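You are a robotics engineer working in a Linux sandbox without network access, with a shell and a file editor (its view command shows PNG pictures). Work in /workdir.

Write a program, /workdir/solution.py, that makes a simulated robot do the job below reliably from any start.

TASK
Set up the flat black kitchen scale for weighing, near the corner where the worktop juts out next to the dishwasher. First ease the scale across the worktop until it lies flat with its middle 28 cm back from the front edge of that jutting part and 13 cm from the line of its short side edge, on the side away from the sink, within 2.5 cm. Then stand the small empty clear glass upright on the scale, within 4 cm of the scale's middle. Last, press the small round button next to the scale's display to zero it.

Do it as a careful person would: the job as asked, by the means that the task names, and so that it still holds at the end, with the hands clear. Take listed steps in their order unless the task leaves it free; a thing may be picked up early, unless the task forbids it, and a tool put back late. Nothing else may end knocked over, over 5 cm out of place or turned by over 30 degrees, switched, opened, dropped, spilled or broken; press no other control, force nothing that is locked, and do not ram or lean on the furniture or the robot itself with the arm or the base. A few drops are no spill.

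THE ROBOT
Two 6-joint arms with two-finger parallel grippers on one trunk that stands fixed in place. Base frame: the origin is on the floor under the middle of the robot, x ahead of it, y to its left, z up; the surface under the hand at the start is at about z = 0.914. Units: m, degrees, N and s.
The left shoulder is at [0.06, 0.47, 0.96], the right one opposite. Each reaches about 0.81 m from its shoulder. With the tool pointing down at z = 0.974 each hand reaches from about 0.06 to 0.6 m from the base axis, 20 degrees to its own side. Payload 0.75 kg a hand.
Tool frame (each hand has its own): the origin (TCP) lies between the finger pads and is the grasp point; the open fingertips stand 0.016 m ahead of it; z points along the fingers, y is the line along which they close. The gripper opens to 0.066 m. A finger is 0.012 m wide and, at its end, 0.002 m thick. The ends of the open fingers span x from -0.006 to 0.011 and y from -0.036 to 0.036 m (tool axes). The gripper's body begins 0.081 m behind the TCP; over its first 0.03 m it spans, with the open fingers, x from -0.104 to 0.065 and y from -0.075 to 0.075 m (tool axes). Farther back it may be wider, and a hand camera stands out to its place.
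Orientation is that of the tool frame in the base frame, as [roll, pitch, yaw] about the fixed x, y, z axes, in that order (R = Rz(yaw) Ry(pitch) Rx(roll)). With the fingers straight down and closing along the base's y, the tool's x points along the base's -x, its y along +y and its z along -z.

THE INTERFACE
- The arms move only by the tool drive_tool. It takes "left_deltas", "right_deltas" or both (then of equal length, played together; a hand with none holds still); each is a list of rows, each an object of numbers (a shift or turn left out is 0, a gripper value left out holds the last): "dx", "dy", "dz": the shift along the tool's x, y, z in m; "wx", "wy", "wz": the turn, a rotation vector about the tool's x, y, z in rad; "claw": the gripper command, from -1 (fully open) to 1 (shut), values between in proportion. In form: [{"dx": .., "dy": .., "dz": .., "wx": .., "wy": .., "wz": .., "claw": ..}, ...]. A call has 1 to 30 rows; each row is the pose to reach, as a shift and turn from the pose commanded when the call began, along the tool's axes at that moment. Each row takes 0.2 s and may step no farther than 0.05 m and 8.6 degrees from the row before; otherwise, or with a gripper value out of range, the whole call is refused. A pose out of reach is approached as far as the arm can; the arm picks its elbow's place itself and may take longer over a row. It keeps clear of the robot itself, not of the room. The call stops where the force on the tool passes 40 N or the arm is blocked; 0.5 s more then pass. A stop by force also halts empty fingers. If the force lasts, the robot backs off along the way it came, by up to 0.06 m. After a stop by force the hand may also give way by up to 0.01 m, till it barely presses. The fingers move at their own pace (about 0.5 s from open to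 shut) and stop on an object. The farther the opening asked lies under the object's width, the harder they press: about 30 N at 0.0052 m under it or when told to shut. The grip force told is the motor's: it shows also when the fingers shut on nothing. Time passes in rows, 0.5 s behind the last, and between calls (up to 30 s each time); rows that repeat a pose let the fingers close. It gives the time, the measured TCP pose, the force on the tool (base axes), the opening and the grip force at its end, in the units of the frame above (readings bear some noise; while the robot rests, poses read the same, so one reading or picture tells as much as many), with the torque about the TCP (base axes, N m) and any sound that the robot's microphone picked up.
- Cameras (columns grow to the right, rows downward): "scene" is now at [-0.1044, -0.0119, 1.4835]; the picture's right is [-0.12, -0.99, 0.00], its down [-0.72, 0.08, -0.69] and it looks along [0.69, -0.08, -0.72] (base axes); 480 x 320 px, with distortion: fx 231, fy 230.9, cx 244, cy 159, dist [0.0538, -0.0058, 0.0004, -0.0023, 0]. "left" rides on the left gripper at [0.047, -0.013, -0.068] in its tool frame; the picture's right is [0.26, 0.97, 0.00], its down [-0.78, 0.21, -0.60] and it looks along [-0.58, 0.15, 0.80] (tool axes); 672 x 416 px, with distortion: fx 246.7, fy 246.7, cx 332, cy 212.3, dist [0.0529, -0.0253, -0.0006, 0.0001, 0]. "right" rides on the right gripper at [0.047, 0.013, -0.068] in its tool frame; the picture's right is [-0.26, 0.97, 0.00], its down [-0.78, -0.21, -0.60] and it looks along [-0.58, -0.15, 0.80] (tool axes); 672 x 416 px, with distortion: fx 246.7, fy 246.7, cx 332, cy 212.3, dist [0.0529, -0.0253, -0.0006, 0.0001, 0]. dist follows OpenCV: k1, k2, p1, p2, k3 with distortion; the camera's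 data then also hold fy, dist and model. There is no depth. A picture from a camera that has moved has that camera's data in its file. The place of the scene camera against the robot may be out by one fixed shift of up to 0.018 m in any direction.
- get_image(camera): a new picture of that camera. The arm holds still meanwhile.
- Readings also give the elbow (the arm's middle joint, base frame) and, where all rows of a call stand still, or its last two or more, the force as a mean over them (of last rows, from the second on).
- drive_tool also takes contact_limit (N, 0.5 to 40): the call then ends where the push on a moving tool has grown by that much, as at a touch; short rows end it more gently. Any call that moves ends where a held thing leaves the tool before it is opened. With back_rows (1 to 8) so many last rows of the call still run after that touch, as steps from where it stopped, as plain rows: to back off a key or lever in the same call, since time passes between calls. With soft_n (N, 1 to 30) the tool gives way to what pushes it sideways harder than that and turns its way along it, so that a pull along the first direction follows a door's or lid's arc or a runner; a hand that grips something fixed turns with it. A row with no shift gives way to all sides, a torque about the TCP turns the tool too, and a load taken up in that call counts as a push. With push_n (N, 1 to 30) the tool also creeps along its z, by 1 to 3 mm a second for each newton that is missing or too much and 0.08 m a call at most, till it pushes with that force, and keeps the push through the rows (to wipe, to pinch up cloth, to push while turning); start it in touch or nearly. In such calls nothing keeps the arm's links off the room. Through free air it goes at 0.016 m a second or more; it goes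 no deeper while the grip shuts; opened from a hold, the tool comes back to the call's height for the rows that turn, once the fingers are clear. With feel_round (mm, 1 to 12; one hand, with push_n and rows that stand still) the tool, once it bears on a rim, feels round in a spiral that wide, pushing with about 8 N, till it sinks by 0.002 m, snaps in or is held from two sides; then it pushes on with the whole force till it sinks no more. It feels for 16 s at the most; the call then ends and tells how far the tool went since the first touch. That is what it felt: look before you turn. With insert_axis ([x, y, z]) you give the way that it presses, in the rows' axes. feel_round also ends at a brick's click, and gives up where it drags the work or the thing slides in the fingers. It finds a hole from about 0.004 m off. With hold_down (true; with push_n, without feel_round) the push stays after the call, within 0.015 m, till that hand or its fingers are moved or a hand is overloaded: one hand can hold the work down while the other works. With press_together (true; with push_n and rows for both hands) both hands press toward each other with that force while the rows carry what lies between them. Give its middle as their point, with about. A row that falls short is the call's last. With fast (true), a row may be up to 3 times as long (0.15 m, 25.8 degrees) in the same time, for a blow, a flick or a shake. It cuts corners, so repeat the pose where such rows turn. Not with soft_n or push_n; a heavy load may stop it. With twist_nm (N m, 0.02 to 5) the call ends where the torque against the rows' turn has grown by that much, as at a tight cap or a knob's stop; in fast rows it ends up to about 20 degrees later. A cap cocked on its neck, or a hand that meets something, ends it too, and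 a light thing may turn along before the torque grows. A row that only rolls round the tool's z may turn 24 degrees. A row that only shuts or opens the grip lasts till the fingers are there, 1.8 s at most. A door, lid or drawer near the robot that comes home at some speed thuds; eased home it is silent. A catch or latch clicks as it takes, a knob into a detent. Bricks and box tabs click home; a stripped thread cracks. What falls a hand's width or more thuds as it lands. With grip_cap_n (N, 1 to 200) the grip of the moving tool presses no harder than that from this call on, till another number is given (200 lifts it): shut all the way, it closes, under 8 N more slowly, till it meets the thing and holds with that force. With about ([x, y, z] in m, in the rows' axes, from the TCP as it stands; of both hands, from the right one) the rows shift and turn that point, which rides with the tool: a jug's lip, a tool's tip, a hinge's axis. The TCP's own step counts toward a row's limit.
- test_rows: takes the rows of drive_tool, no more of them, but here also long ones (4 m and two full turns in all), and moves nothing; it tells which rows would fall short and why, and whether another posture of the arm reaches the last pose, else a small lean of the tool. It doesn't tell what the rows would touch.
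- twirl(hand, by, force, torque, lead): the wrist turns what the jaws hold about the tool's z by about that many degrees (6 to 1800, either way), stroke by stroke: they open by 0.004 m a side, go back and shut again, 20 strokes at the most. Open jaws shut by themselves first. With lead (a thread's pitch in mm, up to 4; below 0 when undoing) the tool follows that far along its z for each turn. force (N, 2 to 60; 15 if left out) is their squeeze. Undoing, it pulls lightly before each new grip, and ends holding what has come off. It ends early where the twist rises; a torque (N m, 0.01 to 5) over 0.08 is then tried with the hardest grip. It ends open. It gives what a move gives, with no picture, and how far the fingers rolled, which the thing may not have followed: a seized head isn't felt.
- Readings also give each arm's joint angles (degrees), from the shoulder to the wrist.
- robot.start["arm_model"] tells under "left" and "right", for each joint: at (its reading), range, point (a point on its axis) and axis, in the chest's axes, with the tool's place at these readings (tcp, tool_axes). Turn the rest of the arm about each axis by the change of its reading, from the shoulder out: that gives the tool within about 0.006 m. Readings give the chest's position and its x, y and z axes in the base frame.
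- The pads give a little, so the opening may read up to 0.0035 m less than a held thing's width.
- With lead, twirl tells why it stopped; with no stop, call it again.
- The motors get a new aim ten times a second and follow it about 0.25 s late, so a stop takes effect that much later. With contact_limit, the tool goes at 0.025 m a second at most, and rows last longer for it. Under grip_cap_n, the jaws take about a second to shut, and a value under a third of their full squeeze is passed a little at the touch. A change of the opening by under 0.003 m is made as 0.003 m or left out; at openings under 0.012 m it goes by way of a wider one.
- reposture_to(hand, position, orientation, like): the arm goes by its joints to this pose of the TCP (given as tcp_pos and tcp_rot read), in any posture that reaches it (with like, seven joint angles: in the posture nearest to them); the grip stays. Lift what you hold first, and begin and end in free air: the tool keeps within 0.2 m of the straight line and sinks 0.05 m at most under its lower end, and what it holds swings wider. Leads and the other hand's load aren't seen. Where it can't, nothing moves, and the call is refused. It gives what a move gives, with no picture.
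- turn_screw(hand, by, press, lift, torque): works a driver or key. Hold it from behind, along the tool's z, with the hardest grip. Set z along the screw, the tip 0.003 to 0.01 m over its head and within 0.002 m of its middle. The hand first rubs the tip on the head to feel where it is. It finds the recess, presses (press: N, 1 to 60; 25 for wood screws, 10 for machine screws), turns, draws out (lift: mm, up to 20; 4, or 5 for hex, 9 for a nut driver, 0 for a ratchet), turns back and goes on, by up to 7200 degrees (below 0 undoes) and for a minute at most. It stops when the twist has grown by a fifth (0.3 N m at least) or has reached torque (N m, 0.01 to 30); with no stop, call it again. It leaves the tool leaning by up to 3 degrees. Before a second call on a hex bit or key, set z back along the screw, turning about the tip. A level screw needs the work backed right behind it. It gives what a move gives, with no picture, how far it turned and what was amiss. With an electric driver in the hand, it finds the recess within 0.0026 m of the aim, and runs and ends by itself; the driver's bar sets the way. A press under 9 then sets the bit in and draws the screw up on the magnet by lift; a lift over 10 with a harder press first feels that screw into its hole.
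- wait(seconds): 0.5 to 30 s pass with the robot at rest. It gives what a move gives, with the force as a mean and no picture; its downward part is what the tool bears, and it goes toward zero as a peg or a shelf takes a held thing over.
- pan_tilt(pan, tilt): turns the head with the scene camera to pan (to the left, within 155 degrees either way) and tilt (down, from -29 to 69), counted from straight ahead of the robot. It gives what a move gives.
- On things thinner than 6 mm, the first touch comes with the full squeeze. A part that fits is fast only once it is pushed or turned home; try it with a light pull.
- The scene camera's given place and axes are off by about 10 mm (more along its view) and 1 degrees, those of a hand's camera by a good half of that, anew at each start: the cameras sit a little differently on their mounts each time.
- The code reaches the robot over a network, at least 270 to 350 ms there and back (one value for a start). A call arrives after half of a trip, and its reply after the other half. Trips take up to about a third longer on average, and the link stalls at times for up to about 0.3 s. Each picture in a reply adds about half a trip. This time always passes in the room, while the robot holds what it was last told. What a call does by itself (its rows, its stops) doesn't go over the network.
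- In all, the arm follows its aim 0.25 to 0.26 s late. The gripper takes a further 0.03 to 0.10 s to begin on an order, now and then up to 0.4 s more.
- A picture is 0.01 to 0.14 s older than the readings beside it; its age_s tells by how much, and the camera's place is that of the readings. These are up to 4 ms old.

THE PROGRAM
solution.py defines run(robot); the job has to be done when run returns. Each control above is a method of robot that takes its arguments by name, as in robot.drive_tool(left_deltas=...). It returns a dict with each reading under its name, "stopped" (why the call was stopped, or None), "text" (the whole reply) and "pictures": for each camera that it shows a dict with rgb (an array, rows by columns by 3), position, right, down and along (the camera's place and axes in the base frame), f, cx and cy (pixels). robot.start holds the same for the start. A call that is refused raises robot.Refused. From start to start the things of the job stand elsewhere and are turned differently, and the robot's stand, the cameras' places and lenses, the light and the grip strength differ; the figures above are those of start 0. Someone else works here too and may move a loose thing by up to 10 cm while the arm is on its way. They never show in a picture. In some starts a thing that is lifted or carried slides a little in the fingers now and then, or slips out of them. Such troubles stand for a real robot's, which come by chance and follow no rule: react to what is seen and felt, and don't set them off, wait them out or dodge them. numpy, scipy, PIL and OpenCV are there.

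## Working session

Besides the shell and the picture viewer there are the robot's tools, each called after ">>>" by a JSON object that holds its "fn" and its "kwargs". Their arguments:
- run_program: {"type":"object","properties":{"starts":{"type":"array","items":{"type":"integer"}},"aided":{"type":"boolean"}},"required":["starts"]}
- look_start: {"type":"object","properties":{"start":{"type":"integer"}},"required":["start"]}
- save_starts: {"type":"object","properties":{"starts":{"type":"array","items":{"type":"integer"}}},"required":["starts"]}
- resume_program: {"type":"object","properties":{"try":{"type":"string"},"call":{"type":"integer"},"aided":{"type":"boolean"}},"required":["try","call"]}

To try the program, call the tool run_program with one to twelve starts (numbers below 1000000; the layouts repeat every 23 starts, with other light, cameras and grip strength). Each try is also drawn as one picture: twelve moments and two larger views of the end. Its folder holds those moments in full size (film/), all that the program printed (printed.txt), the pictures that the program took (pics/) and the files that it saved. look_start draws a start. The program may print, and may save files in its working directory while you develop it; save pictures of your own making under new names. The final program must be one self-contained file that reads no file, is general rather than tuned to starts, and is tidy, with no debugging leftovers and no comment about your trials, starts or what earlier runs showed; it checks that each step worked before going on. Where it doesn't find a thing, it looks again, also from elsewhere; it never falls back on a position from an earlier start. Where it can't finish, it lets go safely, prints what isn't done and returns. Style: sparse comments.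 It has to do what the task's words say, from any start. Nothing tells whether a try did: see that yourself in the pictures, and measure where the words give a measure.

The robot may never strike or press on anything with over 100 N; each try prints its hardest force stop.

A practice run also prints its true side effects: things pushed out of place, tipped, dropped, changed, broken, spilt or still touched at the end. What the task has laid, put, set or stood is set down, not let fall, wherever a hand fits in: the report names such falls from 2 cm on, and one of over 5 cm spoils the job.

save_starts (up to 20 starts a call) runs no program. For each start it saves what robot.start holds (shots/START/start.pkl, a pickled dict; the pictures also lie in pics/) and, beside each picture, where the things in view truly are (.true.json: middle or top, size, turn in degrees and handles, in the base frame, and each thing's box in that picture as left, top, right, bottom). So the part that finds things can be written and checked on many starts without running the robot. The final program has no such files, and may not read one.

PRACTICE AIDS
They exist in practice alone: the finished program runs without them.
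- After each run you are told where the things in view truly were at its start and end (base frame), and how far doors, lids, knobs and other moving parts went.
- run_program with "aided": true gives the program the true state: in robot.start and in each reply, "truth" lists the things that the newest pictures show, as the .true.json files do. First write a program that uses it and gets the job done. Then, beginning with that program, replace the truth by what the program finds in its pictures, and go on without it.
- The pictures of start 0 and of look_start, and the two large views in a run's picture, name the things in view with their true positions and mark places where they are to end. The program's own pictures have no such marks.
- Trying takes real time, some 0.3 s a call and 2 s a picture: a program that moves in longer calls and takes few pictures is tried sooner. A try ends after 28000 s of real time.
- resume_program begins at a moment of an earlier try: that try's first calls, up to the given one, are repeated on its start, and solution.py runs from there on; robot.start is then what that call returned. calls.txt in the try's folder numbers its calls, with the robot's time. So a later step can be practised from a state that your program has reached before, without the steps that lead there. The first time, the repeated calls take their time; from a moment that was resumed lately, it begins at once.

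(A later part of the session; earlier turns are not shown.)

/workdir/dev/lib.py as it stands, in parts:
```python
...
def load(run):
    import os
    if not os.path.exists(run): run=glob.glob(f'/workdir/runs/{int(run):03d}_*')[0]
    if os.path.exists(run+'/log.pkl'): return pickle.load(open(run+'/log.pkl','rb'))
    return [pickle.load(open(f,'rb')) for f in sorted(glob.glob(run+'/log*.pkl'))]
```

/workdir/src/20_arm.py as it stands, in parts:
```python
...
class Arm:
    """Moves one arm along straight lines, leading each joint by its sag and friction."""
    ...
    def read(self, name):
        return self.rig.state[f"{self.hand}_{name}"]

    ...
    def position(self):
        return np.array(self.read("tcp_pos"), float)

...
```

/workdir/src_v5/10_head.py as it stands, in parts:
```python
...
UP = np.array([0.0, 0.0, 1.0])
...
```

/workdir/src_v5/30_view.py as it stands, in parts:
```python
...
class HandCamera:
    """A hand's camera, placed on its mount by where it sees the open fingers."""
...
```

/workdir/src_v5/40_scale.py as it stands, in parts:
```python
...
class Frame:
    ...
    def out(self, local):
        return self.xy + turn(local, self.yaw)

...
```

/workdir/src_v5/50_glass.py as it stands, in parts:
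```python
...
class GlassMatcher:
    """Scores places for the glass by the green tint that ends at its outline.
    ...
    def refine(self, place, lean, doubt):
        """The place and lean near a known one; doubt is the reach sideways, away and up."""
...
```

```bash
cd /workdir && for d in runs/043_start100 runs/039_start104 runs/038_start100 runs/037_start11{3,4}; do echo "$(basename $d) "; awk '$1>0 && $NF<0.06 && $NF>0.04 {printf "%.1f ", $NF*1000}' $d/lag.txt; echo; grep -m1 -A18 "] shut" $d/dbg.txt | grep -E "carry|shut|down|TRUTH" | cut -c1-130; done | head -70
```

```text
043_start100 
56.9 56.1 56.1 56.1 54.9 54.9 54.9 54.5 54.0 54.0 54.0 54.0 
[7] shut   t 207.0 [0.5192 0.2417 0.9623] e [ 0  0 -1] q [ -35   12  121  129   29 -142] F [-11   7   1] w 0.055
[8]    TRUTH left scale[ 0.506 -0.122  0.923]y-90t0 glass[0.509 0.225 0.953]y-153t4
[8] carry  t 208.8 [0.5191 0.2414 0.9732] e [ 0  0 -3] q [ -35   10  121  126   27 -139] F [ -1  -1 -10] w 0.057
[8] carry  t 210.6 [0.5124 0.2052 1.0017] e [-1  0 -3] q [ -38    8  116  115   24 -126] F [  0  -1 -10] w 0.056
[8] carry  t 212.3 [0.5089 0.1686 1.0045] e [1 0 0] q [ -41   11  113  114   22 -124] F [-10  10  -1] w 0.056
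[8] carry  t 214.0 [0.5026 0.1316 1.0057] e [0 0 0] q [ -44   13  109  112   22 -122] F [-11  11  -1] w 0.056
[8] carry  t 216.2 [0.4974 0.0946 1.0053] e [ 0 -1 -1] q [ -47   16  104  111   19 -120] F [-6  7  1] w 0.055
[8] carry  t 217.8 [0.4915 0.0605 1.0238] e [ 0  2 -1] q [ -49   17   98   99   18 -106] F [-10  12  -1] w 0.055
[8] carry  t 219.5 [0.4859 0.0229 1.0255] e [0 1 0] q [-51  21  92  91  15 -98] F [-10  12   0] w 0.055
[8] carry  t 221.1 [ 0.4795 -0.0149  1.0249] e [-1 -1 -1] q [-53  25  86  83  13 -88] F [-10  13   1] w 0.054
[8] carry  t 222.8 [ 0.474  -0.0511  1.0264] e [-1  0  0] q [-55  29  79  66  12 -70] F [-8 14  2] w 0.054
[8] carry  t 224.4 [ 0.4708 -0.0859  1.0259] e [ 2  1 -1] q [-56  34  70  47  12 -50] F [-8 17  1] w 0.054
[8] carry  t 226.0 [ 0.4646 -0.1232  1.026 ] e [ 1  1 -2] q [-58  40  59  26  15 -28] F [-10  22  -4] w 0.054
[8] carry  t 231.3 [ 0.4571 -0.1608  1.0256] e [-1  0 -3] q [-59  48  46  10  20 -12] F [ 3 -5  5] w 0.054
[9]    TRUTH scene scale[ 0.506 -0.122  0.923]y-90t0 glass[ 0.444 -0.162  1.009]y169t9
[9] down   t 249.0 [ 0.4585 -0.163   0.9885] e [-1  0  8] q [-59  50  46  12  19 -13] F [-2  4  6] w 0.054
[10]    TRUTH left scale[ 0.506 -0.122  0.923]y-90t0 glass[ 0.445 -0.164  0.972]y169t8
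039_start104 
54.7 54.7 54.7 56.6 56.3 56.3 56.3 56.3 55.4 55.4 
[7] shut   t 112.3 [0.6142 0.192  0.9616] e [0 0 0] q [ -34   28   94  106   26 -118] F [-8  4  3] w 0.055
[8]    TRUTH left scale[ 0.557 -0.114  0.923]y-90t0 glass[0.615 0.195 0.953]y167t3
[8] carry  t 115.0 [0.6131 0.1931 0.9721] e [-1  1 -4] q [ -34   27   93  102   25 -113] F [ 16 -11  -8] w 0.055
[8] carry  t 116.7 [0.6133 0.1537 0.9705] e [ 0  0 -6] q [ -37   30   89  101   23 -112] F [-14   9   3] w 0.055
[8] carry  t 118.4 [0.6129 0.1152 0.9791] e [0 0 2] q [ -39   32   84  101   22 -110] F [-14  10   3] w 0.057
[8] carry  t 120.0 [0.6129 0.0758 1.0017] e [ 0 -1 -1] q [-41  34  76  86  18 -93] F [-14  12   1] w 0.056
[8] carry  t 121.8 [0.6124 0.039  1.0228] e [0 1 1] q [-42  37  68  70  17 -75] F [-13  13   1] w 0.056
[8] carry  t 123.4 [ 0.6112 -0.0009  1.022 ] e [ 0  0 -1] q [-44  42  58  57  16 -60] F [-13  16   2] w 0.056
[8] carry  t 128.1 [ 0.6104 -0.0369  1.0171] e [-1  2 -7] q [-45  48  48  39  17 -41] F [ 2 -4  5] w 0.056
[8] carry  t 140.6 [ 0.6094 -0.077   1.0209] e [-1  0 -4] q [-47  58  28  19  22 -19] F [-3  4  3] w 0.055
[8] carry  t 145.1 [ 0.5936 -0.0992  1.0172] e [-1  0 -8] q [-48  62  23   9  24 -10] F [ 4 -4  5] w 0.055
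[9]    TRUTH scene scale[ 0.557 -0.114  0.923]y-90t0 glass[ 0.594 -0.094  0.99 ]y130t8
[9] down   t 154.0 [ 0.5954 -0.1013  0.9986] e [ 0 -1 -3] q [-48  63  23   9  23 -10] F [  8 -10   7] w 0.055
[10]    TRUTH left scale[ 0.557 -0.114  0.923]y-90t0 glass[ 0.594 -0.095  0.972]y130t5
[11]    TRUTH left scale[ 0.557 -0.114  0.923]y-90t0 glass[ 0.595 -0.096  0.97 ]y134t0
038_start100 
54.6 54.6 54.6 54.6 54.6 54.6 54.6 54.6 53.5 53.5 53.5 53.5 
[7] shut   t 204.2 [0.5206 0.2396 0.9635] e [ 1 -2  1] q [ -35   12  121  130   28 -142] F [-7  6  3] w 0.055
[8]    TRUTH left scale[ 0.506 -0.122  0.923]y-90t0 glass[0.508 0.224 0.953]y-153t5
[8] carry  t 207.0 [0.5204 0.2408 0.9764] e [ 0  1 -1] q [ -35   10  120  124   27 -137] F [  0   1 -10] w 0.055
[8] carry  t 208.7 [0.5248 0.2054 0.9767] e [ 0  2 -1] q [ -37   13  116  125   26 -137] F [-11   8   1] w 0.055
[8] carry  t 210.3 [0.5277 0.1671 0.9787] e [ 0 -1  0] q [ -40   16  111  122   24 -133] F [-11   9   1] w 0.055
[8] carry  t 212.0 [0.5317 0.1311 0.9788] e [ 0 -1  0] q [ -42   19  105  122   22 -131] F [-10  10  -1] w 0.055
[8] carry  t 213.4 [0.5352 0.0953 0.9799] e [0 0 0] q [ -44   23   99  120   20 -128] F [-11   9   1] w 0.055
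[8] carry  t 215.1 [0.54   0.0601 0.9977] e [ 1  0 -1] q [ -45   25   92  108   16 -115] F [-12  11   0] w 0.055
[8] carry  t 216.9 [0.5433 0.0248 0.9982] e [ 0  1 -1] q [ -47   30   84   99   13 -104] F [-11  11   2] w 0.055
[8] carry  t 218.8 [ 0.5462 -0.0127  0.9991] e [ 0 -1  0] q [-48  35  75  83  11 -87] F [-8  9  5] w 0.053
[8] carry  t 220.8 [ 0.5497 -0.0479  0.9988] e [-1  0 -1] q [-49  40  65  59  10 -61] F [-10  15   4] w 0.053
[8] carry  t 224.7 [ 0.5541 -0.0832  0.9943] e [ 0  1 -6] q [-50  47  53  29  13 -31] F [-1  2  4] w 0.053
[8] carry  t 232.9 [ 0.5566 -0.1203  1.0019] e [-1  0  1] q [-51  57  33  11  20 -12] F [ 5 -7  5] w 0.053
[9]    TRUTH scene scale[ 0.506 -0.122  0.923]y-90t0 glass[ 0.543 -0.125  0.994]y179t8
[9] down   t 243.0 [ 0.5573 -0.1219  0.98  ] e [-1 -1  6] q [-51  59  33  10  20 -11] F [1 1 6] w 0.053
[10]    TRUTH left scale[ 0.506 -0.122  0.923]y-90t0 glass[ 0.544 -0.127  0.972]y179t7
037_start113 
54.6 54.0 54.0 54.0 54.0 54.0 54.0 54.0 54.0 53.1 
[13] shut   t 161.8 [0.5008 0.1675 0.9599] e [0 0 0] q [ -44   16  115  117   32 -134] F [11 -9 -1] w 0.055
[14]    TRUTH left scale[ 0.504 -0.168  0.923]y-90t0 glass[0.506 0.179 0.952]y173t0
[14] carry  t 163.6 [0.5013 0.168  0.9723] e [ 0  1 -2] q [ -44   14  114  113   31 -129] F [  0   0 -12] w 0.055
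[14] carry  t 165.3 [0.4998 0.1288 0.9709] e [-1  0 -4] q [ -47   18  110  114   28 -129] F [-10  10   1] w 0.054
[14] carry  t 167.0 [0.5011 0.0908 0.9755] e [0 0 0] q [ -49   21  104  114   26 -126] F [-11  10   1] w 0.054
[14] carry  t 168.7 [0.5023 0.0537 0.9767] e [0 1 0] q [ -50   24   98  114   24 -124] F [-11  12   2] w 0.054
[14] carry  t 170.4 [0.5014 0.0128 0.9776] e [-1 -1  0] q [ -52   29   91  111   21 -120] F [-12  12   1] w 0.054
[14] carry  t 172.0 [ 0.5034 -0.0233  0.9963] e [ 1  1 -1] q [ -53   31   82  100   17 -107] F [-11  13   2] w 0.054
[14] carry  t 173.7 [ 0.5011 -0.0625  0.9976] e [-2  0  0] q [-54  36  74  89  13 -94] F [-11  13   3] w 0.054
[14] carry  t 175.5 [ 0.5047 -0.1005  0.9987] e [1 0 0] q [-55  43  62  66  11 -69] F [-9 14  5] w 0.054
[14] carry  t 182.2 [ 0.5029 -0.1374  0.9931] e [-1  2 -7] q [-56  50  49  34  13 -35] F [-1 -1  3] w 0.054
[14] carry  t 194.9 [ 0.5027 -0.1765  1.0001] e [ 0 -1 -1] q [-56  63  22   9  23 -10] F [ 1 -4  5] w 0.053
[15]    TRUTH scene scale[ 0.504 -0.168  0.923]y-90t0 glass[ 0.507 -0.166  0.994]y127t2
[15] down   t 205.1 [ 0.5034 -0.1771  0.9757] e [0 0 2] q [-56  66  22  10  23 -10] F [-4 11  4] w 0.053
```

```bash
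cd /workdir && cat dev/lib.py; cat > dev/t20.py <<'EOF'
exec(open('/workdir/dev/lib.py').read())
import glob,re,pickle
class R: pass
def look(e,shift):
    rig=R(); rig.state=e['read']; rig.picture=lambda c:e['pic']
    a=Arm(rig,e['cam']); c=HandCamera(a); c.shift=shift; c.fit=1
    return a,c.look()
for d in sorted(glob.glob('/workdir/runs/0[34]*')+glob.glob('/workdir/runs/02[08]*')):
    t=open(d+'/dbg.txt').read()
    m=re.findall(r'close left .*\[(.*?)\] [\d.]+\n',t)
    if not m: continue
    shift=np.array([float(x) for x in m[-1].split()]); out=[]
    for i,k in re.findall(r'\[(\d+)\] (shut|down) ',t)[:2]:
        e=pickle.load(open(f'{d}/log{int(i)+1:03d}.pkl','rb'))
        if e['cam']!='left': continue
        a,v=look(e,shift)
        p,l,f=GlassMatcher(v,1.5).refine(a.position-0.013*UP,np.zeros(2),np.array([.004,.015,.024]))
        out.append(f"{k} slid {1000*(a.position[2]-p[2]-.003):4.0f} fit {f:.2f} z {a.position[2]:.3f}")
    print(d[14:].ljust(13),' | '.join(out))
EOF
python3 dev/t20.py
```

```text
import pickle,sys,json,glob,time
exec(''.join(open(f).read() for f in sorted(glob.glob('/workdir/src/*.py'))))
np.set_printoptions(precision=4,suppress=True,linewidth=170)
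def truth(s):
    T={}
    for c in ['scene','left','right']:
        for t in json.load(open(f'/workdir/shots/{s}/pics/000_{c}.true.json'))['things']: T[t['name']]=t
    return T
class FakeRig:
    def __init__(s,e): s.state=e['read']; s.e=e
    def picture(s,c): return s.e['pic']
def handview(e,cam=None):
    a=Arm(FakeRig(e),e['cam']); c=HandCamera(a)
    if cam: c.shift,c.fit=cam.shift,cam.fit
    return c.look(),c,a
def flat(view,frame,hx,hy,step,z):
    uv=view.project(at_height(frame.out(grid(-span(hx,step),-span(hy,step))),z)).astype(np.float32)
    im=view.rgb.copy(); im[...,0]+=view.hidden*50
    return cv2.remap(np.clip(im,0,255).astype(np.uint8),uv[...,0],uv[...,1],cv2.INTER_CUBIC)
def load(run):
    import os
    if not os.path.exists(run): run=glob.glob(f'/workdir/runs/{int(run):03d}_*')[0]
    if os.path.exists(run+'/log.pkl'): return pickle.load(open(run+'/log.pkl','rb'))
    return [pickle.load(open(f,'rb')) for f in sorted(glob.glob(run+'/log*.pkl'))]
020_start11   shut slid    3 fit 0.41 z 0.965 | down slid    3 fit 0.40 z 0.987
020_start13   
020_start14   shut slid   -1 fit 0.39 z 0.965 | down slid    1 fit 0.33 z 0.979
020_start15   shut slid    0 fit 0.35 z 0.965 | down slid    2 fit 0.34 z 0.979
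020_start16   shut slid   20 fit 0.31 z 0.966 | down slid   -2 fit 0.29 z 0.978
020_start17   shut slid    1 fit 0.34 z 0.969 | down slid   -0 fit 0.28 z 1.007
020_start18   shut slid   -1 fit 0.36 z 0.965 | down slid    1 fit 0.33 z 0.977
020_start19   shut slid    3 fit 0.40 z 0.962 | down slid   15 fit 0.37 z 1.003
028_start33   shut slid    7 fit 0.31 z 0.956 | down slid   -2 fit 0.32 z 0.986
028_start43   shut slid    3 fit 0.34 z 0.968 | down slid    2 fit 0.34 z 0.980
028_start51   shut slid    1 fit 0.38 z 0.956 | down slid    7 fit 0.32 z 1.000
028_start63   
030_start63   
031_start51   
032_start100  shut slid    8 fit 0.36 z 0.963 | down slid   20 fit 0.35 z 1.016
032_start101  shut slid   -0 fit 0.36 z 0.966 | down slid    1 fit 0.39 z 0.974
032_start102  shut slid   17 fit 0.32 z 0.957 | down slid    2 fit 0.34 z 0.988
032_start103  shut slid    2 fit 0.42 z 0.962 | down slid    2 fit 0.34 z 0.985
032_start104  shut slid    0 fit 0.38 z 0.961 | down slid   -1 fit 0.31 z 0.974
032_start105  shut slid    1 fit 0.34 z 0.966 | down slid    3 fit 0.33 z 0.983
032_start106  shut slid   19 fit 0.34 z 0.964 | down slid    1 fit 0.39 z 0.977
032_start107  shut slid    1 fit 0.38 z 0.966 | down slid    1 fit 0.38 z 0.979
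034_start100  shut slid   -2 fit 0.35 z 0.962 | shut slid   -3 fit 0.37 z 0.962
035_start104  shut slid    2 fit 0.36 z 0.960 | down slid   31 fit 0.32 z 1.030
036_start28   shut slid    3 fit 0.34 z 0.958 | down slid   23 fit 0.34 z 1.010
037_start108  shut slid    0 fit 0.39 z 0.965 | down slid    0 fit 0.34 z 0.977
037_start109  shut slid    4 fit 0.36 z 0.973 | down slid    1 fit 0.37 z 0.979
037_start110  shut slid    2 fit 0.37 z 0.966 | down slid    3 fit 0.31 z 0.977
037_start111  shut slid    1 fit 0.36 z 0.960 | down slid    1 fit 0.37 z 0.986
037_start112  shut slid    2 fit 0.38 z 0.967 | down slid    3 fit 0.37 z 0.979
037_start113  shut slid    8 fit 0.36 z 0.960 | down slid   -4 fit 0.34 z 0.976
037_start114  shut slid   -1 fit 0.34 z 0.960 | down slid   -4 fit 0.31 z 0.973
037_start120  shut slid   -3 fit 0.37 z 0.957 | down slid   -6 fit 0.34 z 0.981
038_start100  shut slid    8 fit 0.34 z 0.964 | down slid    0 fit 0.38 z 0.980
039_start104  shut slid   -2 fit 0.38 z 0.962 | down slid   11 fit 0.36 z 0.999
040_start28   shut slid    8 fit 0.38 z 0.958 | down slid    3 fit 0.38 z 0.986
041_start107  shut slid   19 fit 0.36 z 0.966 | down slid    0 fit 0.37 z 0.977
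042_start109  shut slid    1 fit 0.35 z 0.970 | down slid   -4 fit 0.35 z 0.980
043_start100  shut slid    3 fit 0.35 z 0.962 | down slid    6 fit 0.36 z 0.988
```

```bash
cd /workdir; wc -l src/*.py; cat src/10_head.py src/20_arm.py
```

```text
   52 src/10_head.py
  240 src/20_arm.py
  126 src/30_view.py
  249 src/40_scale.py
   96 src/50_glass.py
  400 src/60_job.py
 1163 total
"""Slide the kitchen scale to its place, stand the glass on it and zero it."""
import copy

import cv2
import numpy as np
from scipy import ndimage
from scipy.optimize import least_squares
from scipy.spatial.transform import Rotation

WORKTOP, SLAB = 0.914, 0.038
GOAL_BACK, GOAL_SIDE = 0.28, 0.13

# Scale axes: x from the display to the far end, y to the left.
SCALE_HALF, SCALE_FEET = np.array([0.11, 0.085]), 0.1
SCALE_TOP, PLATE = WORKTOP + 0.018, 0.0064
DISPLAY, DISPLAY_HALF = np.array([-0.0865, 0.0]), np.array([0.0121, 0.0304])
BUTTON = np.array([-0.086, -0.055])

GLASS_HEIGHT, GLASS_FOOT, GLASS_RIM = 0.075, 0.0245, 0.030

SHOULDER = {"left": np.array([0.06, 0.47, 0.96]), "right": np.array([0.06, -0.47, 0.96])}
UPPER_ARM, FOREARM, HAND_LENGTH, ELBOW_BEND = 0.3059, 0.3, 0.1997, 11.31
FINGERTIP = 0.016
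UP = np.array([0.0, 0.0, 1.0])


class Trouble(Exception):
    """A step that cannot be finished."""


def norm(v):
    return float(np.linalg.norm(v))


def heading(degrees):
    return np.array([np.cos(np.radians(degrees)), np.sin(np.radians(degrees))])


def bearing(v):
    return float(np.degrees(np.arctan2(v[1], v[0])))


def turn(points, degrees):
    c, s = heading(degrees)
    return np.asarray(points) @ np.array([[c, s], [-s, c]])


def at_height(xy, z):
    xy = np.asarray(xy, float)
    return np.concatenate([xy, np.broadcast_to(z, xy.shape[:-1])[..., None]], -1)


# ---------------------------------------------------------------- arms

def tool_axes(azimuth, tilt=0.0):
    """Fingers tilted from straight down toward the azimuth, their closing line level."""
    return Rotation.from_euler("ZY", [azimuth, -tilt], degrees=True).as_matrix() @ np.diag([-1.0, 1.0, -1.0])


def wrap(degrees):
    return (np.asarray(degrees) + 180.0) % 360.0 - 180.0


def forward(q):
    """Tool pose from the shoulder, for joint angles counted about right-handed axes."""
    upper = Rotation.from_euler("ZY", [q[0], q[1] + ELBOW_BEND], degrees=True)
    fore = Rotation.from_euler("ZY", [q[0], q[1] + q[2]], degrees=True)
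    tool = fore * Rotation.from_euler("ZYZ", q[3:], degrees=True)
    return upper.apply(UPPER_ARM * UP) + fore.apply(FOREARM * UP) + tool.apply(HAND_LENGTH * UP), tool.as_matrix()


def inverse(position, axes, near):
    wrist = position - HAND_LENGTH * axes[:, 2]
    span = min(norm(wrist), UPPER_ARM + FOREARM - 3e-4)
    lean = np.arctan2(norm(wrist[:2]), wrist[2])
    upper = np.degrees(lean - np.arccos((UPPER_ARM**2 + span**2 - FOREARM**2) / (2 * UPPER_ARM * span)))
    fore = np.degrees(lean + np.arccos((FOREARM**2 + span**2 - UPPER_ARM**2) / (2 * FOREARM * span)))
    m = Rotation.from_euler("ZY", [bearing(wrist), fore], degrees=True).as_matrix().T @ axes
    roll, pitch, spin = bearing(m[:2, 2]), np.degrees(np.arccos(np.clip(m[2, 2], -1, 1))), bearing([-m[2, 0], m[2, 1]])
    if abs(wrap(roll - near[3])) > 90:
        roll, pitch, spin = wrap(roll + 180), -pitch, wrap(spin + 180)
    return np.array([bearing(wrist), upper - ELBOW_BEND, fore - upper + ELBOW_BEND, roll, pitch, spin])


class Arm:
    """Moves one arm along straight lines, leading each joint by its sag and friction."""

    SAG = np.array([0.0, 1.35, 0.3, 0.0, 0.15, 0.0])
    FRICTION = np.array([0.15, 0.9, 0.45, 0.15, 0.45, 0.15])
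    EASY_SPAN, FULL_SPAN, STRETCHED = 0.56, 0.603, 55.0

    def __init__(self, rig, hand):
        self.rig, self.hand, self.shoulder = rig, hand, SHOULDER[hand]
        self.side = 1.0 if hand == "left" else -1.0
        self.signs = np.array([-self.side, 1, 1, -self.side, 1, -self.side])
        self.berth = at_height(self.shoulder[:2] + 0.24 * heading(-7 * self.side), 1.17)
        self.aim = self.goal = (self.position, self.axes)
        self.way = np.zeros(6)
        self.leads = np.array([-self.SAG - self.FRICTION, -self.SAG + self.FRICTION])

    def read(self, name):
        return self.rig.state[f"{self.hand}_{name}"]

    @property
    def position(self):
        return np.array(self.read("tcp_pos"), float)

    @property
    def axes(self):
        return Rotation.from_euler("xyz", self.read("tcp_rot"), degrees=True).as_matrix()

    @property
    def opening(self):
        return self.read("gripper_width")

    @property
    def joints(self):
        return np.delete(np.array(self.read("joint angles"), float), 2) * self.signs

    def solve(self, position, axes, near=None):
        return inverse(position - self.shoulder, axes, self.joints if near is None else near)

    def azimuth(self, point):
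        return bearing(point[:2] - self.shoulder[:2])

    def stretch(self, position, axes):
        return norm(position - HAND_LENGTH * axes[:, 2] - self.shoulder)

    def within_reach(self, position, axes, span=EASY_SPAN):
        """The position, drawn level toward the shoulder as far as the arm's length asks."""
        wrist = position - HAND_LENGTH * axes[:, 2] - self.shoulder
        excess = norm(wrist[:2]) - np.sqrt(span**2 - wrist[2] ** 2)
        return position - at_height(max(excess, 0.0) * heading(bearing(wrist)), 0.0)

    def jump(self, position, axes):
        """Goes by the joints, which also makes the commanded pose known exactly."""
        q = self.solve(position, axes, np.zeros(6))
        self.way = np.sign(q - self.joints)
        self.rig.call("reposture_to", hand=self.hand, position=position.tolist(),
                      orientation=Rotation.from_matrix(axes).as_euler("xyz", degrees=True).tolist(),
                      like=np.insert(q * self.signs, 2, 0.0).tolist())
        self.aim = self.goal = (position, axes)
        if self.rig.state["stopped"]:
            self.aim = self.goal = (self.position, self.axes)

    def line(self, position, axes, step):
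        start, start_axes = self.position, self.axes
        twist = Rotation.from_matrix(start_axes.T @ axes).as_rotvec()
        count = int(max(1, np.ceil(norm(position - start) / step), np.ceil(np.degrees(norm(twist)) / 5)))
        return [(start + (position - start) * k, start_axes @ Rotation.from_rotvec(twist * k).as_matrix())
                for k in np.arange(count + 1) / count]

    def stairs(self, path):
        """Near full stretch the shoulder and the elbow take turns, as their joint friction would read as a blow."""
        stepped, last = path[:1], self.solve(*path[0])
        for position, axes in path[1:]:
            q = self.solve(position, axes, last)
            if min(q[2], last[2]) < self.STRETCHED and (q[1] - last[1]) * (q[2] - last[2]) < 0:
                treads = np.linspace(last, q, 2 + int(abs(q[2] - last[2]) / 3.5))
                for before, after in zip(treads, treads[1:]):
                    riser = after.copy()
                    riser[1:3] = np.minimum(before, after)[1:3] - 0.3
                    for tcp, tool in map(forward, (riser, riser, after, after)):
                        stepped.append((self.shoulder + tcp + HAND_LENGTH * (axes - tool)[:, 2], axes))
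            else:
                stepped.append((position, axes))
            last = q
        return stepped

    def plan(self, path):
        """Commanded poses, each with the way that the joints last moved."""
        q = self.solve(*path[0])
        way, last, aims = self.way, self.solve(*self.aim), []
        for position, axes in path[1:]:
            wanted = self.solve(position, axes, q)
            way = np.clip(way + (wanted - q) / 0.08, -1, 1)
            q = wanted
            led = q + (self.leads[0] * (1 - way) + self.leads[1] * (1 + way)) / 2
            led[2] = max(led[2], ELBOW_BEND + 3.5)
            parts = 1 + int(max(np.abs(led - last) / [4, 4, 7, 7, 6, 7]))
            while True:
                poses = [forward(last + (led - last) * k / parts) for k in range(parts + 1)]
                if all(norm(a[0] - b[0]) < 0.045 and np.trace(a[1].T @ b[1]) > 1 + 2 * np.cos(np.radians(8))
                       for a, b in zip(poses, poses[1:])):
                    break
                parts += 1
            aims += [(p + self.shoulder, r, way) for p, r in poses[1:]]
            last = led
        return aims

    def rows(self, aims):
        start, axes = self.aim
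        return [dict(zip(("dx", "dy", "dz", "wx", "wy", "wz"),
                         map(float, (*axes.T @ (p - start), *Rotation.from_matrix(axes.T @ r).as_rotvec()))))
                for p, r, _ in aims]

    def learn(self):
        """Takes each joint's present lag as its lead for the way that it last moved."""
        lag = self.solve(*self.aim) - self.solve(self.position, self.axes)
        for row, way in enumerate((-1, 1)):
            usual = -self.SAG + way * self.FRICTION
            moved = self.way * way > 0.9
            self.leads[row, moved] = np.clip(lag, usual - 1.2, usual + 1.2)[moved]

    def move(self, position, axes=None, step=0.025, within=np.inf, level=False):
        """Returns False when the arm was stopped; `level` keeps strictly to the line."""
        axes = self.goal[1] if axes is None else axes
        for _ in range(4):
            path = self.line(position, axes, step)
            if not self.rig.follow({self: path if level else self.stairs(path)}):
                return False
            self.learn()
            if norm(self.position - position) < within:
                break
        return True

    def sink(self, depth, start=None):
        """Swings down, or up, by the shoulder alone: from where the tool is, or from the pose `start`."""
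        position, axes = start or (self.position, self.axes)
        first = self.solve(position, axes)
        swing = np.degrees(depth / norm(position - self.shoulder)) * np.eye(6)[1]
        poses = map(forward, np.linspace(first, first + swing, 2 + int(abs(depth) / 0.008)))
        return self.rig.follow({self: [(self.shoulder + tcp, tool) for tcp, tool in poses]})

    def feel_down(self, lowest, patience=3):
        """Sinks to the height `lowest`; True if the tool stalls before, for `patience` steps."""
        heights = [self.position[2]]
        while heights[-1] > lowest:
            steps = patience if heights[0] - heights[-1] > 0.004 else 6
            if len(heights) > 40 or (len(heights) > steps and np.ptp(heights[-1 - steps:]) < 0.0006 * steps):
                debug("felt", np.round(-np.diff(heights) * 1000, 1))
                return True
            if not self.sink(0.003, self.goal):
                return True
            heights.append(self.position[2])
        debug("felt nothing", np.round(-np.diff(heights) * 1000, 1))
        return False

    def grip(self, claw):
        self.rig.call("drive_tool", **{f"{self.hand}_deltas": [{"claw": float(claw)}] * 4})

    def park(self):
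        self.jump(self.berth, tool_axes(self.azimuth(self.berth)))


class Rig:
    def __init__(self, robot):
        self.robot, self.state = robot, dict(robot.start)
        self.left, self.right = Arm(self, "left"), Arm(self, "right")

    def call(self, name, **arguments):
        reply = getattr(self.robot, name)(**arguments)
        self.state.update(reply)
        return reply

    def follow(self, paths):
        """Drives each arm along its path, all at once; False when they were stopped on the way."""
        plans = {arm: arm.plan(path) for arm, path in paths.items()}
        count = max(map(len, plans.values()))
        for first in range(0, count, 30):
            parts = {arm: (aims + aims[-1:] * count)[first:min(first + 30, count)] for arm, aims in plans.items()}
            reply = self.call("drive_tool", **{f"{arm.hand}_deltas": arm.rows(part) for arm, part in parts.items()})
            for arm, part in parts.items():
                arm.aim, arm.way, arm.goal = part[-1][:2], part[-1][2], paths[arm][-1]
            if self.halted(reply, paths):
                return False
        return True

    def squeeze(self, shifts, force):
        """The left and the right hand shift level while they press toward each other."""
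        arms = self.left, self.right
        rows = {f"{arm.hand}_deltas": arm.rows([(arm.aim[0] + at_height(shift * k / 8, 0.0), arm.aim[1], arm.way) for k in range(1, 9)])
                for arm, shift in zip(arms, shifts)}
        middle = self.right.aim[1].T @ (self.left.position - self.right.position) / 2
        reply = self.call("drive_tool", **rows, push_n=force, press_together=True, about=middle.tolist())
        for arm in arms:
            arm.aim, arm.goal = (arm.aim[0] + arm.position - arm.goal[0], arm.aim[1]), (arm.position, arm.goal[1])
        return not self.halted(reply, arms)

    def halted(self, reply, arms):
        """After a stop, the commanded pose is the measured one."""
        if reply["stopped"] or "commanded pose" in reply["text"] or any(norm(arm.position - arm.aim[0]) > 0.06 for arm in arms):
            for arm in arms:
                arm.aim = arm.goal = (arm.position, arm.axes)
                arm.way = np.zeros(6)
            return True
        return False

    def picture(self, camera):
        return self.call("get_image", camera=camera)["pictures"][camera]
```

```bash
cd /workdir; cat src/30_view.py src/40_scale.py
```

```text
# ---------------------------------------------------------------- cameras

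class View:
    """A picture and the place of its camera."""

    def __init__(self, picture):
        self.rgb = np.asarray(picture["rgb"], np.float32)
        self.position = np.array(picture["position"], float)
        self.axes = Rotation.from_matrix(np.array([picture[k] for k in ("right", "down", "along")], float).T).as_matrix()
        self.focal = np.array([picture["f"], picture.get("fy", picture["f"])], float)
        self.centre = np.array([picture["cx"], picture["cy"]], float)
        self.dist = np.array(picture.get("dist", np.zeros(5)), float)
        self.hidden = np.zeros(self.rgb.shape[:2], np.float32)

    def moved(self, shift, twist=(0, 0, 0)):
        view = copy.copy(self)
        view.position = self.position + shift
        view.axes = Rotation.from_rotvec(twist).as_matrix() @ self.axes
        return view

    def distort(self, x, y):
        k1, k2, p1, p2, k3 = self.dist
        r2 = np.minimum(x * x + y * y, 3.0)
        gain = 1 + r2 * (k1 + r2 * (k2 + r2 * k3))
        return np.stack([x * gain + 2 * p1 * x * y + p2 * (r2 + 2 * x * x),
                         y * gain + 2 * p2 * x * y + p1 * (r2 + 2 * y * y)], -1)

    def project(self, points):
        local = (points - self.position) @ self.axes
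        depth = np.maximum(local[..., 2], 1e-4)
        x, y = (np.clip(local[..., k] / depth, -4, 4) for k in (0, 1))
        return self.distort(x, y) * self.focal + self.centre

    def onto(self, pixels, z):
        """Where the pixels' rays meet the level z."""
        seen = (np.asarray(pixels, float) - self.centre) / self.focal
        flat = seen
        for _ in range(6):
            flat = flat + seen - self.distort(flat[..., 0], flat[..., 1])
        rays = at_height(flat, 1.0) @ self.axes.T
        return self.position[:2] + rays[..., :2] * ((z - self.position[2]) / rays[..., 2])[..., None]

    def sample(self, image, points):
        """The image at these points in space; nan where they are out of sight."""
        pixels = self.project(points)
        where = [pixels[..., 1], pixels[..., 0]]
        values = ndimage.map_coordinates(image, where, order=1, cval=np.nan)
        return np.where(ndimage.map_coordinates(self.hidden, where, order=0, cval=1) > 0, np.nan, values)

    def light(self, blur=0.6):
        return cv2.GaussianBlur(self.rgb.mean(2), (0, 0), blur)


def grid(*axes):
    return np.stack(np.meshgrid(*axes, indexing="ij"), -1)


def span(half, step):
    count = int(round(half / step))
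    return np.arange(-count, count + 1) * step


def climb(score, start, halves, steps, rounds=2):
    """Best point of a grid, then of ever finer grids round it."""
    best, halves, steps = np.array(start, float), np.array(halves, float), np.array(steps, float)
    for _ in range(rounds + 1):
        points = best + grid(*map(span, halves, steps)).reshape(-1, len(best))
        scores = np.concatenate([score(points[k:k + 4000]) for k in range(0, len(points), 4000)])
        best, top = points[np.argmax(scores)], float(scores.max())
        halves, steps = np.minimum(halves, 1.2 * steps), 0.4 * steps
    return best, top


def finger_outline():
    """Points on the open fingers' outline and its outward normals, in tool axes."""
    points, normals = [], []
    for side in (-1, 1):
        upper, lower = np.array([-0.001, side * 0.033, FINGERTIP]), np.array([0.011, side * 0.033, FINGERTIP])
        corners = np.array([upper + [-0.008, side * 0.0018, -0.028], upper, lower, lower + [0.002, side * 0.0145, -0.018]])
        for a, b, count in zip(corners, corners[1:], (12, 6, 12)):
            normal = np.cross(b - a, a - [0.047, 0.0, -0.068])
            normal *= np.sign(normal @ ((a + b) / 2 - corners.mean(0))) / norm(normal)
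            points.append(a + (b - a) * (np.arange(count)[:, None] + 0.5) / count)
            normals.append(np.tile(normal, (count, 1)))
    return np.vstack(points), np.vstack(normals)


class HandCamera:
    """A hand's camera, placed on its mount by where it sees the open fingers."""

    def __init__(self, arm):
        self.arm, self.shift, self.fit = arm, np.zeros(3), 0.0
        self.lean, self.lean_share = np.zeros(3), 0.0

    def calibrate(self, view):
        points, normals = finger_outline()
        light = np.log(view.light(1.0) + 15)
        position, axes = self.arm.position, self.arm.axes

        def contrast(shifts, gap):
            outside, inside = (view.sample(light, position + (points + k * normals - shifts[:, None]) @ axes.T)
                               for k in (gap, -gap))
            return np.nan_to_num(np.clip(outside - inside, -0.3, 0.9)).mean(1)

        shift, _ = climb(lambda s: contrast(s, 0.002), np.zeros(3), [0.018] * 3, [0.002] * 3, 0)
        shift, fit = climb(lambda s: contrast(s, 0.0007), shift, [0.0028] * 3, [0.0007] * 3, 1)
        if fit > self.fit:
            self.shift, self.fit = shift, fit

    def look(self):
        arm = self.arm
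        view = View(arm.rig.picture(arm.hand))
        half = arm.opening / 2
        if half > 0.0322 and self.fit < 0.75:
            self.calibrate(view)
        view = view.moved(arm.axes @ self.shift)
        for side in (-1, 1):
            hull = np.array([[x, side * (half + y), z] for z, xs, ys in (
                (FINGERTIP + 0.001, (-0.003, 0.013), (-0.002, 0.004)),
                (-0.012, (-0.012, 0.017), (-0.002, 0.027)),
                (-0.045, (-0.03, 0.02), (-0.002, 0.045))) for x in xs for y in ys])
            pixels = view.project(arm.position + hull @ arm.axes.T)
            cv2.fillConvexPoly(view.hidden, cv2.convexHull(np.int32(pixels)), 1.0)
        return view


# ---------------------------------------------------------------- seeing the scale and the worktop

class Frame:
    """A place and a turn on the worktop."""

    def __init__(self, xy, yaw):
        self.xy, self.yaw = np.array(xy, float), float(yaw)

    def out(self, local):
        return self.xy + turn(local, self.yaw)

    def local(self, xy):
        return turn(np.asarray(xy) - self.xy, -self.yaw)


class Edge:
    """A straight level edge, given by its frame's axis across it; `rise` says which side is bright."""

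    def __init__(self, axis, offset, stretch, z, rise, pieces=6):
        self.axis, self.offset, self.stretch, self.z, self.rise, self.pieces = axis, offset, stretch, z, rise, pieces

    def spots(self, along, across):
        pair = np.broadcast_arrays(self.offset + across, along)
        return np.stack(pair[::-1] if self.axis else pair, -1)

    def trace(self, view, light, frame, window):
        """Pixels of the sharpest step near the edge, one for each piece that shows one."""
        margin = 10
        across = span(window + 0.0005 * margin, 0.0005)
        along = np.linspace(*self.stretch, self.pieces * 8).reshape(self.pieces, 8)
        values = view.sample(light, at_height(frame.out(self.spots(along[..., None], across)), self.z)).mean(1)
        found = []
        for piece, row in zip(along.mean(1), values):
            if np.isnan(row).any():
                continue
            step = self.rise * (np.roll(row, -2) - np.roll(row, 2))[margin:-margin]
            peak = int(np.argmax(step))
            dark, bright = (row[peak:peak + margin - 2].mean(), row[peak + margin + 3:peak + 2 * margin + 1].mean())[::self.rise]
            if 0 < peak < len(step) - 1 and bright > 1.15 * dark + 3:
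                near = slice(max(peak - 5, 0), peak + 6)
                weight = np.maximum(step[near] - 0.6 * step[peak], 0) + 1e-9
                found.append(self.spots(piece, np.average(across[margin:-margin][near], weights=weight)))
        return view.project(at_height(frame.out(np.reshape(found, (-1, 2))), self.z))

    def misfit(self, view, frame, pixels):
        """In pixels; bright things spill a little over dark ones."""
        spots = frame.local(view.onto(pixels, self.z))
        nudged = at_height(frame.out(spots + 0.001 * np.eye(2)[self.axis]), self.z)
        return (spots[:, self.axis] - self.offset) * np.linalg.norm(view.project(nudged) - pixels, axis=1) / 0.001 + 0.3 * self.rise


def display_edges(view, scale):
    return [Edge(axis, DISPLAY[axis] + side * DISPLAY_HALF[axis],
                 DISPLAY[1 - axis] + np.array([-1, 1]) * (DISPLAY_HALF[1 - axis] - 0.004), SCALE_TOP, -side, 2 if axis else 4)
            for axis in (0, 1) for side in (-1, 1)]


def scale_edges(view, scale):
    eye, edges = scale.local(view.position[:2]), display_edges(view, scale)
    for axis in (0, 1):
        for side in (-1, 1):
            wall_in_view = side * eye[axis] > SCALE_HALF[axis]
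            stretch = np.array([-1, 1]) * (SCALE_HALF[1 - axis] - 0.02)
            edges.append(Edge(axis, side * SCALE_HALF[axis], stretch, SCALE_TOP - PLATE * wall_in_view, side, 8))
    return edges


def spot_scale(view, around, reach, yaws, least=0.25):
    """The best match for the outline of a black slab with a lit display."""
    step, band = 0.004, 0.014
    light = view.light()
    spots = grid(span(SCALE_HALF[0] + band, step), span(SCALE_HALF[1] + band, step))
    beyond_slab, beyond_display = (np.abs(spots) - SCALE_HALF).max(-1), (np.abs(spots - DISPLAY) - DISPLAY_HALF).max(-1)
    outside, inside = beyond_slab > 0.001, (beyond_slab < -0.001) & (beyond_slab > -band) & (beyond_display > 0)
    lit, bezel = beyond_display < 0, (beyond_display > 0.004) & (beyond_display < 0.011)
    slab, display = (np.float32(bright / bright.sum() - dark / dark.sum()) for bright, dark in ((outside, inside), (lit, bezel)))
    field = grid(span(reach + SCALE_HALF[0] + band, step), span(reach + SCALE_HALF[1] + band, step))
    level = np.nanpercentile(view.sample(light, at_height(around + field, SCALE_TOP)), 75)
    best = (least, None)
    for yaw in yaws:
        frame = Frame(around, yaw)
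        flat = view.sample(light, at_height(frame.out(field), SCALE_TOP)) / level
        flat = np.float32(np.nan_to_num((np.clip(flat, 0.3, 0.8) - 0.3) / 0.5, nan=0.4))
        match = cv2.matchTemplate(flat, slab, cv2.TM_CCORR)
        match += 0.4 * ndimage.maximum_filter(cv2.matchTemplate(flat, display, cv2.TM_CCORR), 3)
        row, column = np.unravel_index(np.argmax(match), match.shape)
        if match[row, column] > best[0]:
            best = (float(match[row, column]), Frame(frame.out(field[row, column] - spots[0, 0]), yaw))
    return best[1]


def corrected(view, correction):
    """The view from a camera that stands higher (m) and leans about x and y (degrees)."""
    return view.moved(correction[0] * UP, np.radians([correction[1], correction[2], 0.0]))


def fit_edges(view, correction, frames, edges_of, doubt, windows):
    """Fits the camera's correction and the frames to the edges in the picture.

    Gives these and, for each frame, the share of its edges' pieces that fit.
    """
    light = view.light()
    x = np.concatenate([correction] + [[*f.xy, f.yaw] for f in frames])
    first = np.concatenate([np.zeros(3), x[3:]])
    slack = np.concatenate([doubt] + [[0.05, 0.05, 10.0]] * len(frames))

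    def unpack(x):
        return corrected(view, x), [Frame(part[:2], part[2]) for part in x[3:].reshape(-1, 3)]

    def misfits(x):
        seen, placed = unpack(x)
        return [edge.misfit(seen, placed[k], pixels) for k, edge, pixels in traced]

    def residuals(x):
        scaled = np.concatenate(misfits(x)) / 0.5
        return np.concatenate([np.sign(scaled) * np.sqrt(np.log1p(scaled**2)), (x - first) / slack])

    for window in windows:
        seen, placed = unpack(x)
        traced = [(k, edge, edge.trace(seen, light, frame, window))
                  for k, frame in enumerate(placed) for edge in edges_of[k](seen, frame)]
        x = least_squares(residuals, x, x_scale=slack, max_nfev=30).x
    shares = [sum(np.sum(np.abs(m) < 1.5) for (j, _, _), m in zip(traced, misfits(x)) if j == k)
              / sum(edge.pieces for j, edge, _ in traced if j == k) for k in range(len(frames))]
    return x[:3], unpack(x)[1], shares


def fit_scale(view, around, reach, yaws, guesses, edges, doubt, windows):
    """Fits the scale from each guess of the camera's correction; gives the best correction, scale and share."""
    fits = []
    for guess in guesses:
        rough = spot_scale(corrected(view, guess), around, reach, yaws)
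        if rough is not None:
            correction, (scale,), (share,) = fit_edges(view, guess, [rough], [edges], doubt, windows)
            fits.append((correction, scale, share))
            if share > 0.8 and norm(correction / doubt) < 2:
                break
    return max(fits, key=lambda fit: fit[2] - 0.02 * norm(fit[0] / doubt) ** 2, default=(None, None, 0.0))


def spot_front_edge(view, light, scale):
    """The top of the jutting part's front edge, as a frame on it, from the stretch beyond the scale."""
    across, along = np.arange(-0.46, -0.02, 0.002), np.arange(-0.42, -0.14, 0.004)
    best = (0.0, None)
    for yaw in span(16, 1):
        frame = Frame(scale.xy, yaw)
        values = np.ma.masked_invalid(view.sample(light, at_height(frame.out(grid(across, along)), WORKTOP))).mean(1).filled(np.nan)
        top, face, behind, below = (np.interp(across + d, across, values) for d in (0.004, -0.004, 0.03, -0.04))
        score = np.nan_to_num(top - face) * (top > 0.7 * behind) * (behind > 0.7 * top) * (below < 0.6 * top)
        if score.max() > best[0]:
            best = (score.max(), Frame(frame.out([across[np.argmax(score)], 0.0]), yaw))
    return best[1]


def spot_side_edge(view, light, front, scale):
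    """The jutting part's corner, and whether the scale leaves the side edge in view."""
    across = np.arange(-0.1, 0.4, 0.002)
    spots = front.out(grid(np.arange(0.02, 0.105, 0.004), across))
    values = view.sample(light, at_height(spots, WORKTOP))
    covered = np.zeros(values.shape, bool)
    for z in (WORKTOP, SCALE_TOP):
        local = scale.local(view.onto(view.project(at_height(spots, WORKTOP)), z))
        covered |= (np.abs(local) < SCALE_HALF + 0.004).all(-1)
    level = np.nanmedian(view.sample(light, at_height(front.out(grid(np.arange(0.02, 0.1, 0.004), np.arange(-0.3, -0.14, 0.004))), WORKTOP)))
    steps = ndimage.uniform_filter1d(np.nan_to_num(values), 4, axis=1)
    inner, outer = np.roll(steps, 3, axis=1), np.roll(steps, -3, axis=1)
    beyond = np.roll(ndimage.uniform_filter1d(np.nan_to_num(values), 20, axis=1), -13, axis=1)
    free = ndimage.maximum_filter1d(covered, 11, axis=1) == 0
    votes = (np.clip((inner - outer) / level, 0, 1) * (free & (inner > 0.5 * level) & (beyond < 0.5 * inner)))[:, 10:-25].sum(0)
    if votes.max() > 2.5:
        return Frame(front.out([0.0, across[10 + np.argmax(votes)]]), front.yaw), True
    return Frame(front.out([0.0, front.local(scale.xy)[1] + SCALE_HALF[1] + 0.005]), front.yaw), False


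def survey(view):
    """From the scene camera: the corrected view, the scale, the corner and whether its side edge was seen."""
    doubt = [0.015, 1.2, 1.2]
    correction, scale, share = fit_scale(view, np.array([0.45, -0.1]), 0.3, np.arange(-180, 180, 6),
                                         [(lift, 0, 0) for lift in (0, -0.025, 0.025, -0.045)],
                                         scale_edges, doubt, (0.012, 0.007, 0.005))
    if share < 0.45:
        return None
    seen, light = corrected(view, correction), view.light()
    front = spot_front_edge(seen, light, scale)
    if front is None:
        return None
    corner, side_seen = spot_side_edge(seen, light, front, scale)

    def worktop_edges(seen, frame):
        clear = min(frame.local(scale.xy)[1] - 0.13, -0.03) if frame.local(scale.xy)[0] < 0.17 else -0.03
        edges = [Edge(0, 0.0, (-0.5, clear), WORKTOP, 1, 14), Edge(0, 0.0, (-0.5, clear), WORKTOP - SLAB, 1, 14)]
        if side_seen:
            edges.append(Edge(1, 0.0, (0.02, 0.105), WORKTOP, -1, 6))
        return edges

    correction, (scale, corner), shares = fit_edges(view, correction, [scale, corner], [scale_edges, worktop_edges],
                                                    doubt, (0.008, 0.005))
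    return (corrected(view, correction), scale, corner, side_seen) if shares[0] > 0.45 and shares[1] > 0.6 else None


class CloseUp:
    """The scale as a hand's camera shows it, in the terms of that arm's readings.

    `lean` turns the tool's read axes into its true ones, and `lift` is how far it truly stands above its reading.
    With the lean known from an earlier look, the display alone is enough.
    """

    def __init__(self, camera, expected, lean=None):
        self.camera, arm, view = camera, camera.arm, camera.look()
        if lean is None:
            start, doubt = view.moved(0, camera.lean), 1.5 if camera.lean_share > 0.66 else 4.0
            guesses = [(0, 0, 0)] + [(0, *3.0 * heading(way)) for way in range(0, 360, 90)]
            fit = fit_scale(start, expected.xy, 0.14, expected.yaw + span(21, 3), guesses,
                            scale_edges, [0.007, doubt, doubt], (0.014, 0.008, 0.004, 0.003))
            if fit[2] > camera.lean_share:
                camera.lean, camera.lean_share = camera.lean + np.radians([*fit[0][1:], 0.0]), fit[2]
        else:
            start = view.moved(0, Rotation.from_matrix(lean).as_rotvec())
            fit = fit_scale(start, expected.xy, 0.04, expected.yaw + span(9, 3), [(lift, 0, 0) for lift in (0, 0.01, -0.01)],
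                            display_edges, [0.01, 0.5, 0.5], (0.007, 0.004, 0.002))
        correction, self.seen, self.share = fit
        self.found = self.share > 0.4
        if not self.found:
            return
        self.view = corrected(start, correction)
        lean = self.view.axes @ view.axes.T
        tcp = self.view.position + lean @ (arm.position - view.position)
        slew = float(np.clip(wrap(expected.yaw - self.seen.yaw), -9, 9))
        self.lean = Rotation.from_euler("z", slew, degrees=True).as_matrix() @ lean
        self.lift = float(tcp[2] - arm.position[2])
        self.scale = Frame(arm.position[:2] + turn(self.seen.xy - tcp[:2], slew), self.seen.yaw + slew)

    def still_there(self):
        """Looks again from where the hand is now."""
        view = self.camera.look()
        mount = view.position - self.camera.arm.position
        view = view.moved(self.lean @ mount - mount + self.lift * UP, Rotation.from_matrix(self.lean).as_rotvec())
        rough = spot_scale(view, self.scale.xy, 0.11, self.scale.yaw + span(12, 4), 0.0)
        debug("still there", rough and rough.xy - self.scale.xy)
        return rough is not None and norm(rough.xy - self.scale.xy) < 0.022

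    def shows_zero(self):
        """A reading of one digit, as "0 g", takes up about two fifths of the display."""
        step = 0.0004
        spots = DISPLAY + grid(span(DISPLAY_HALF[0] - 0.003, step), span(DISPLAY_HALF[1] - 0.003, step))
        light = self.view.sample(self.view.light(0.4), at_height(self.seen.out(spots), SCALE_TOP))
        inked = np.flatnonzero((light < 0.7 * np.percentile(light, 80)).sum(0) > 6)
        debug("ink", len(inked) and step * np.ptp(inked))
        return len(inked) > 0 and 0.015 < step * np.ptp(inked) < 0.037
```

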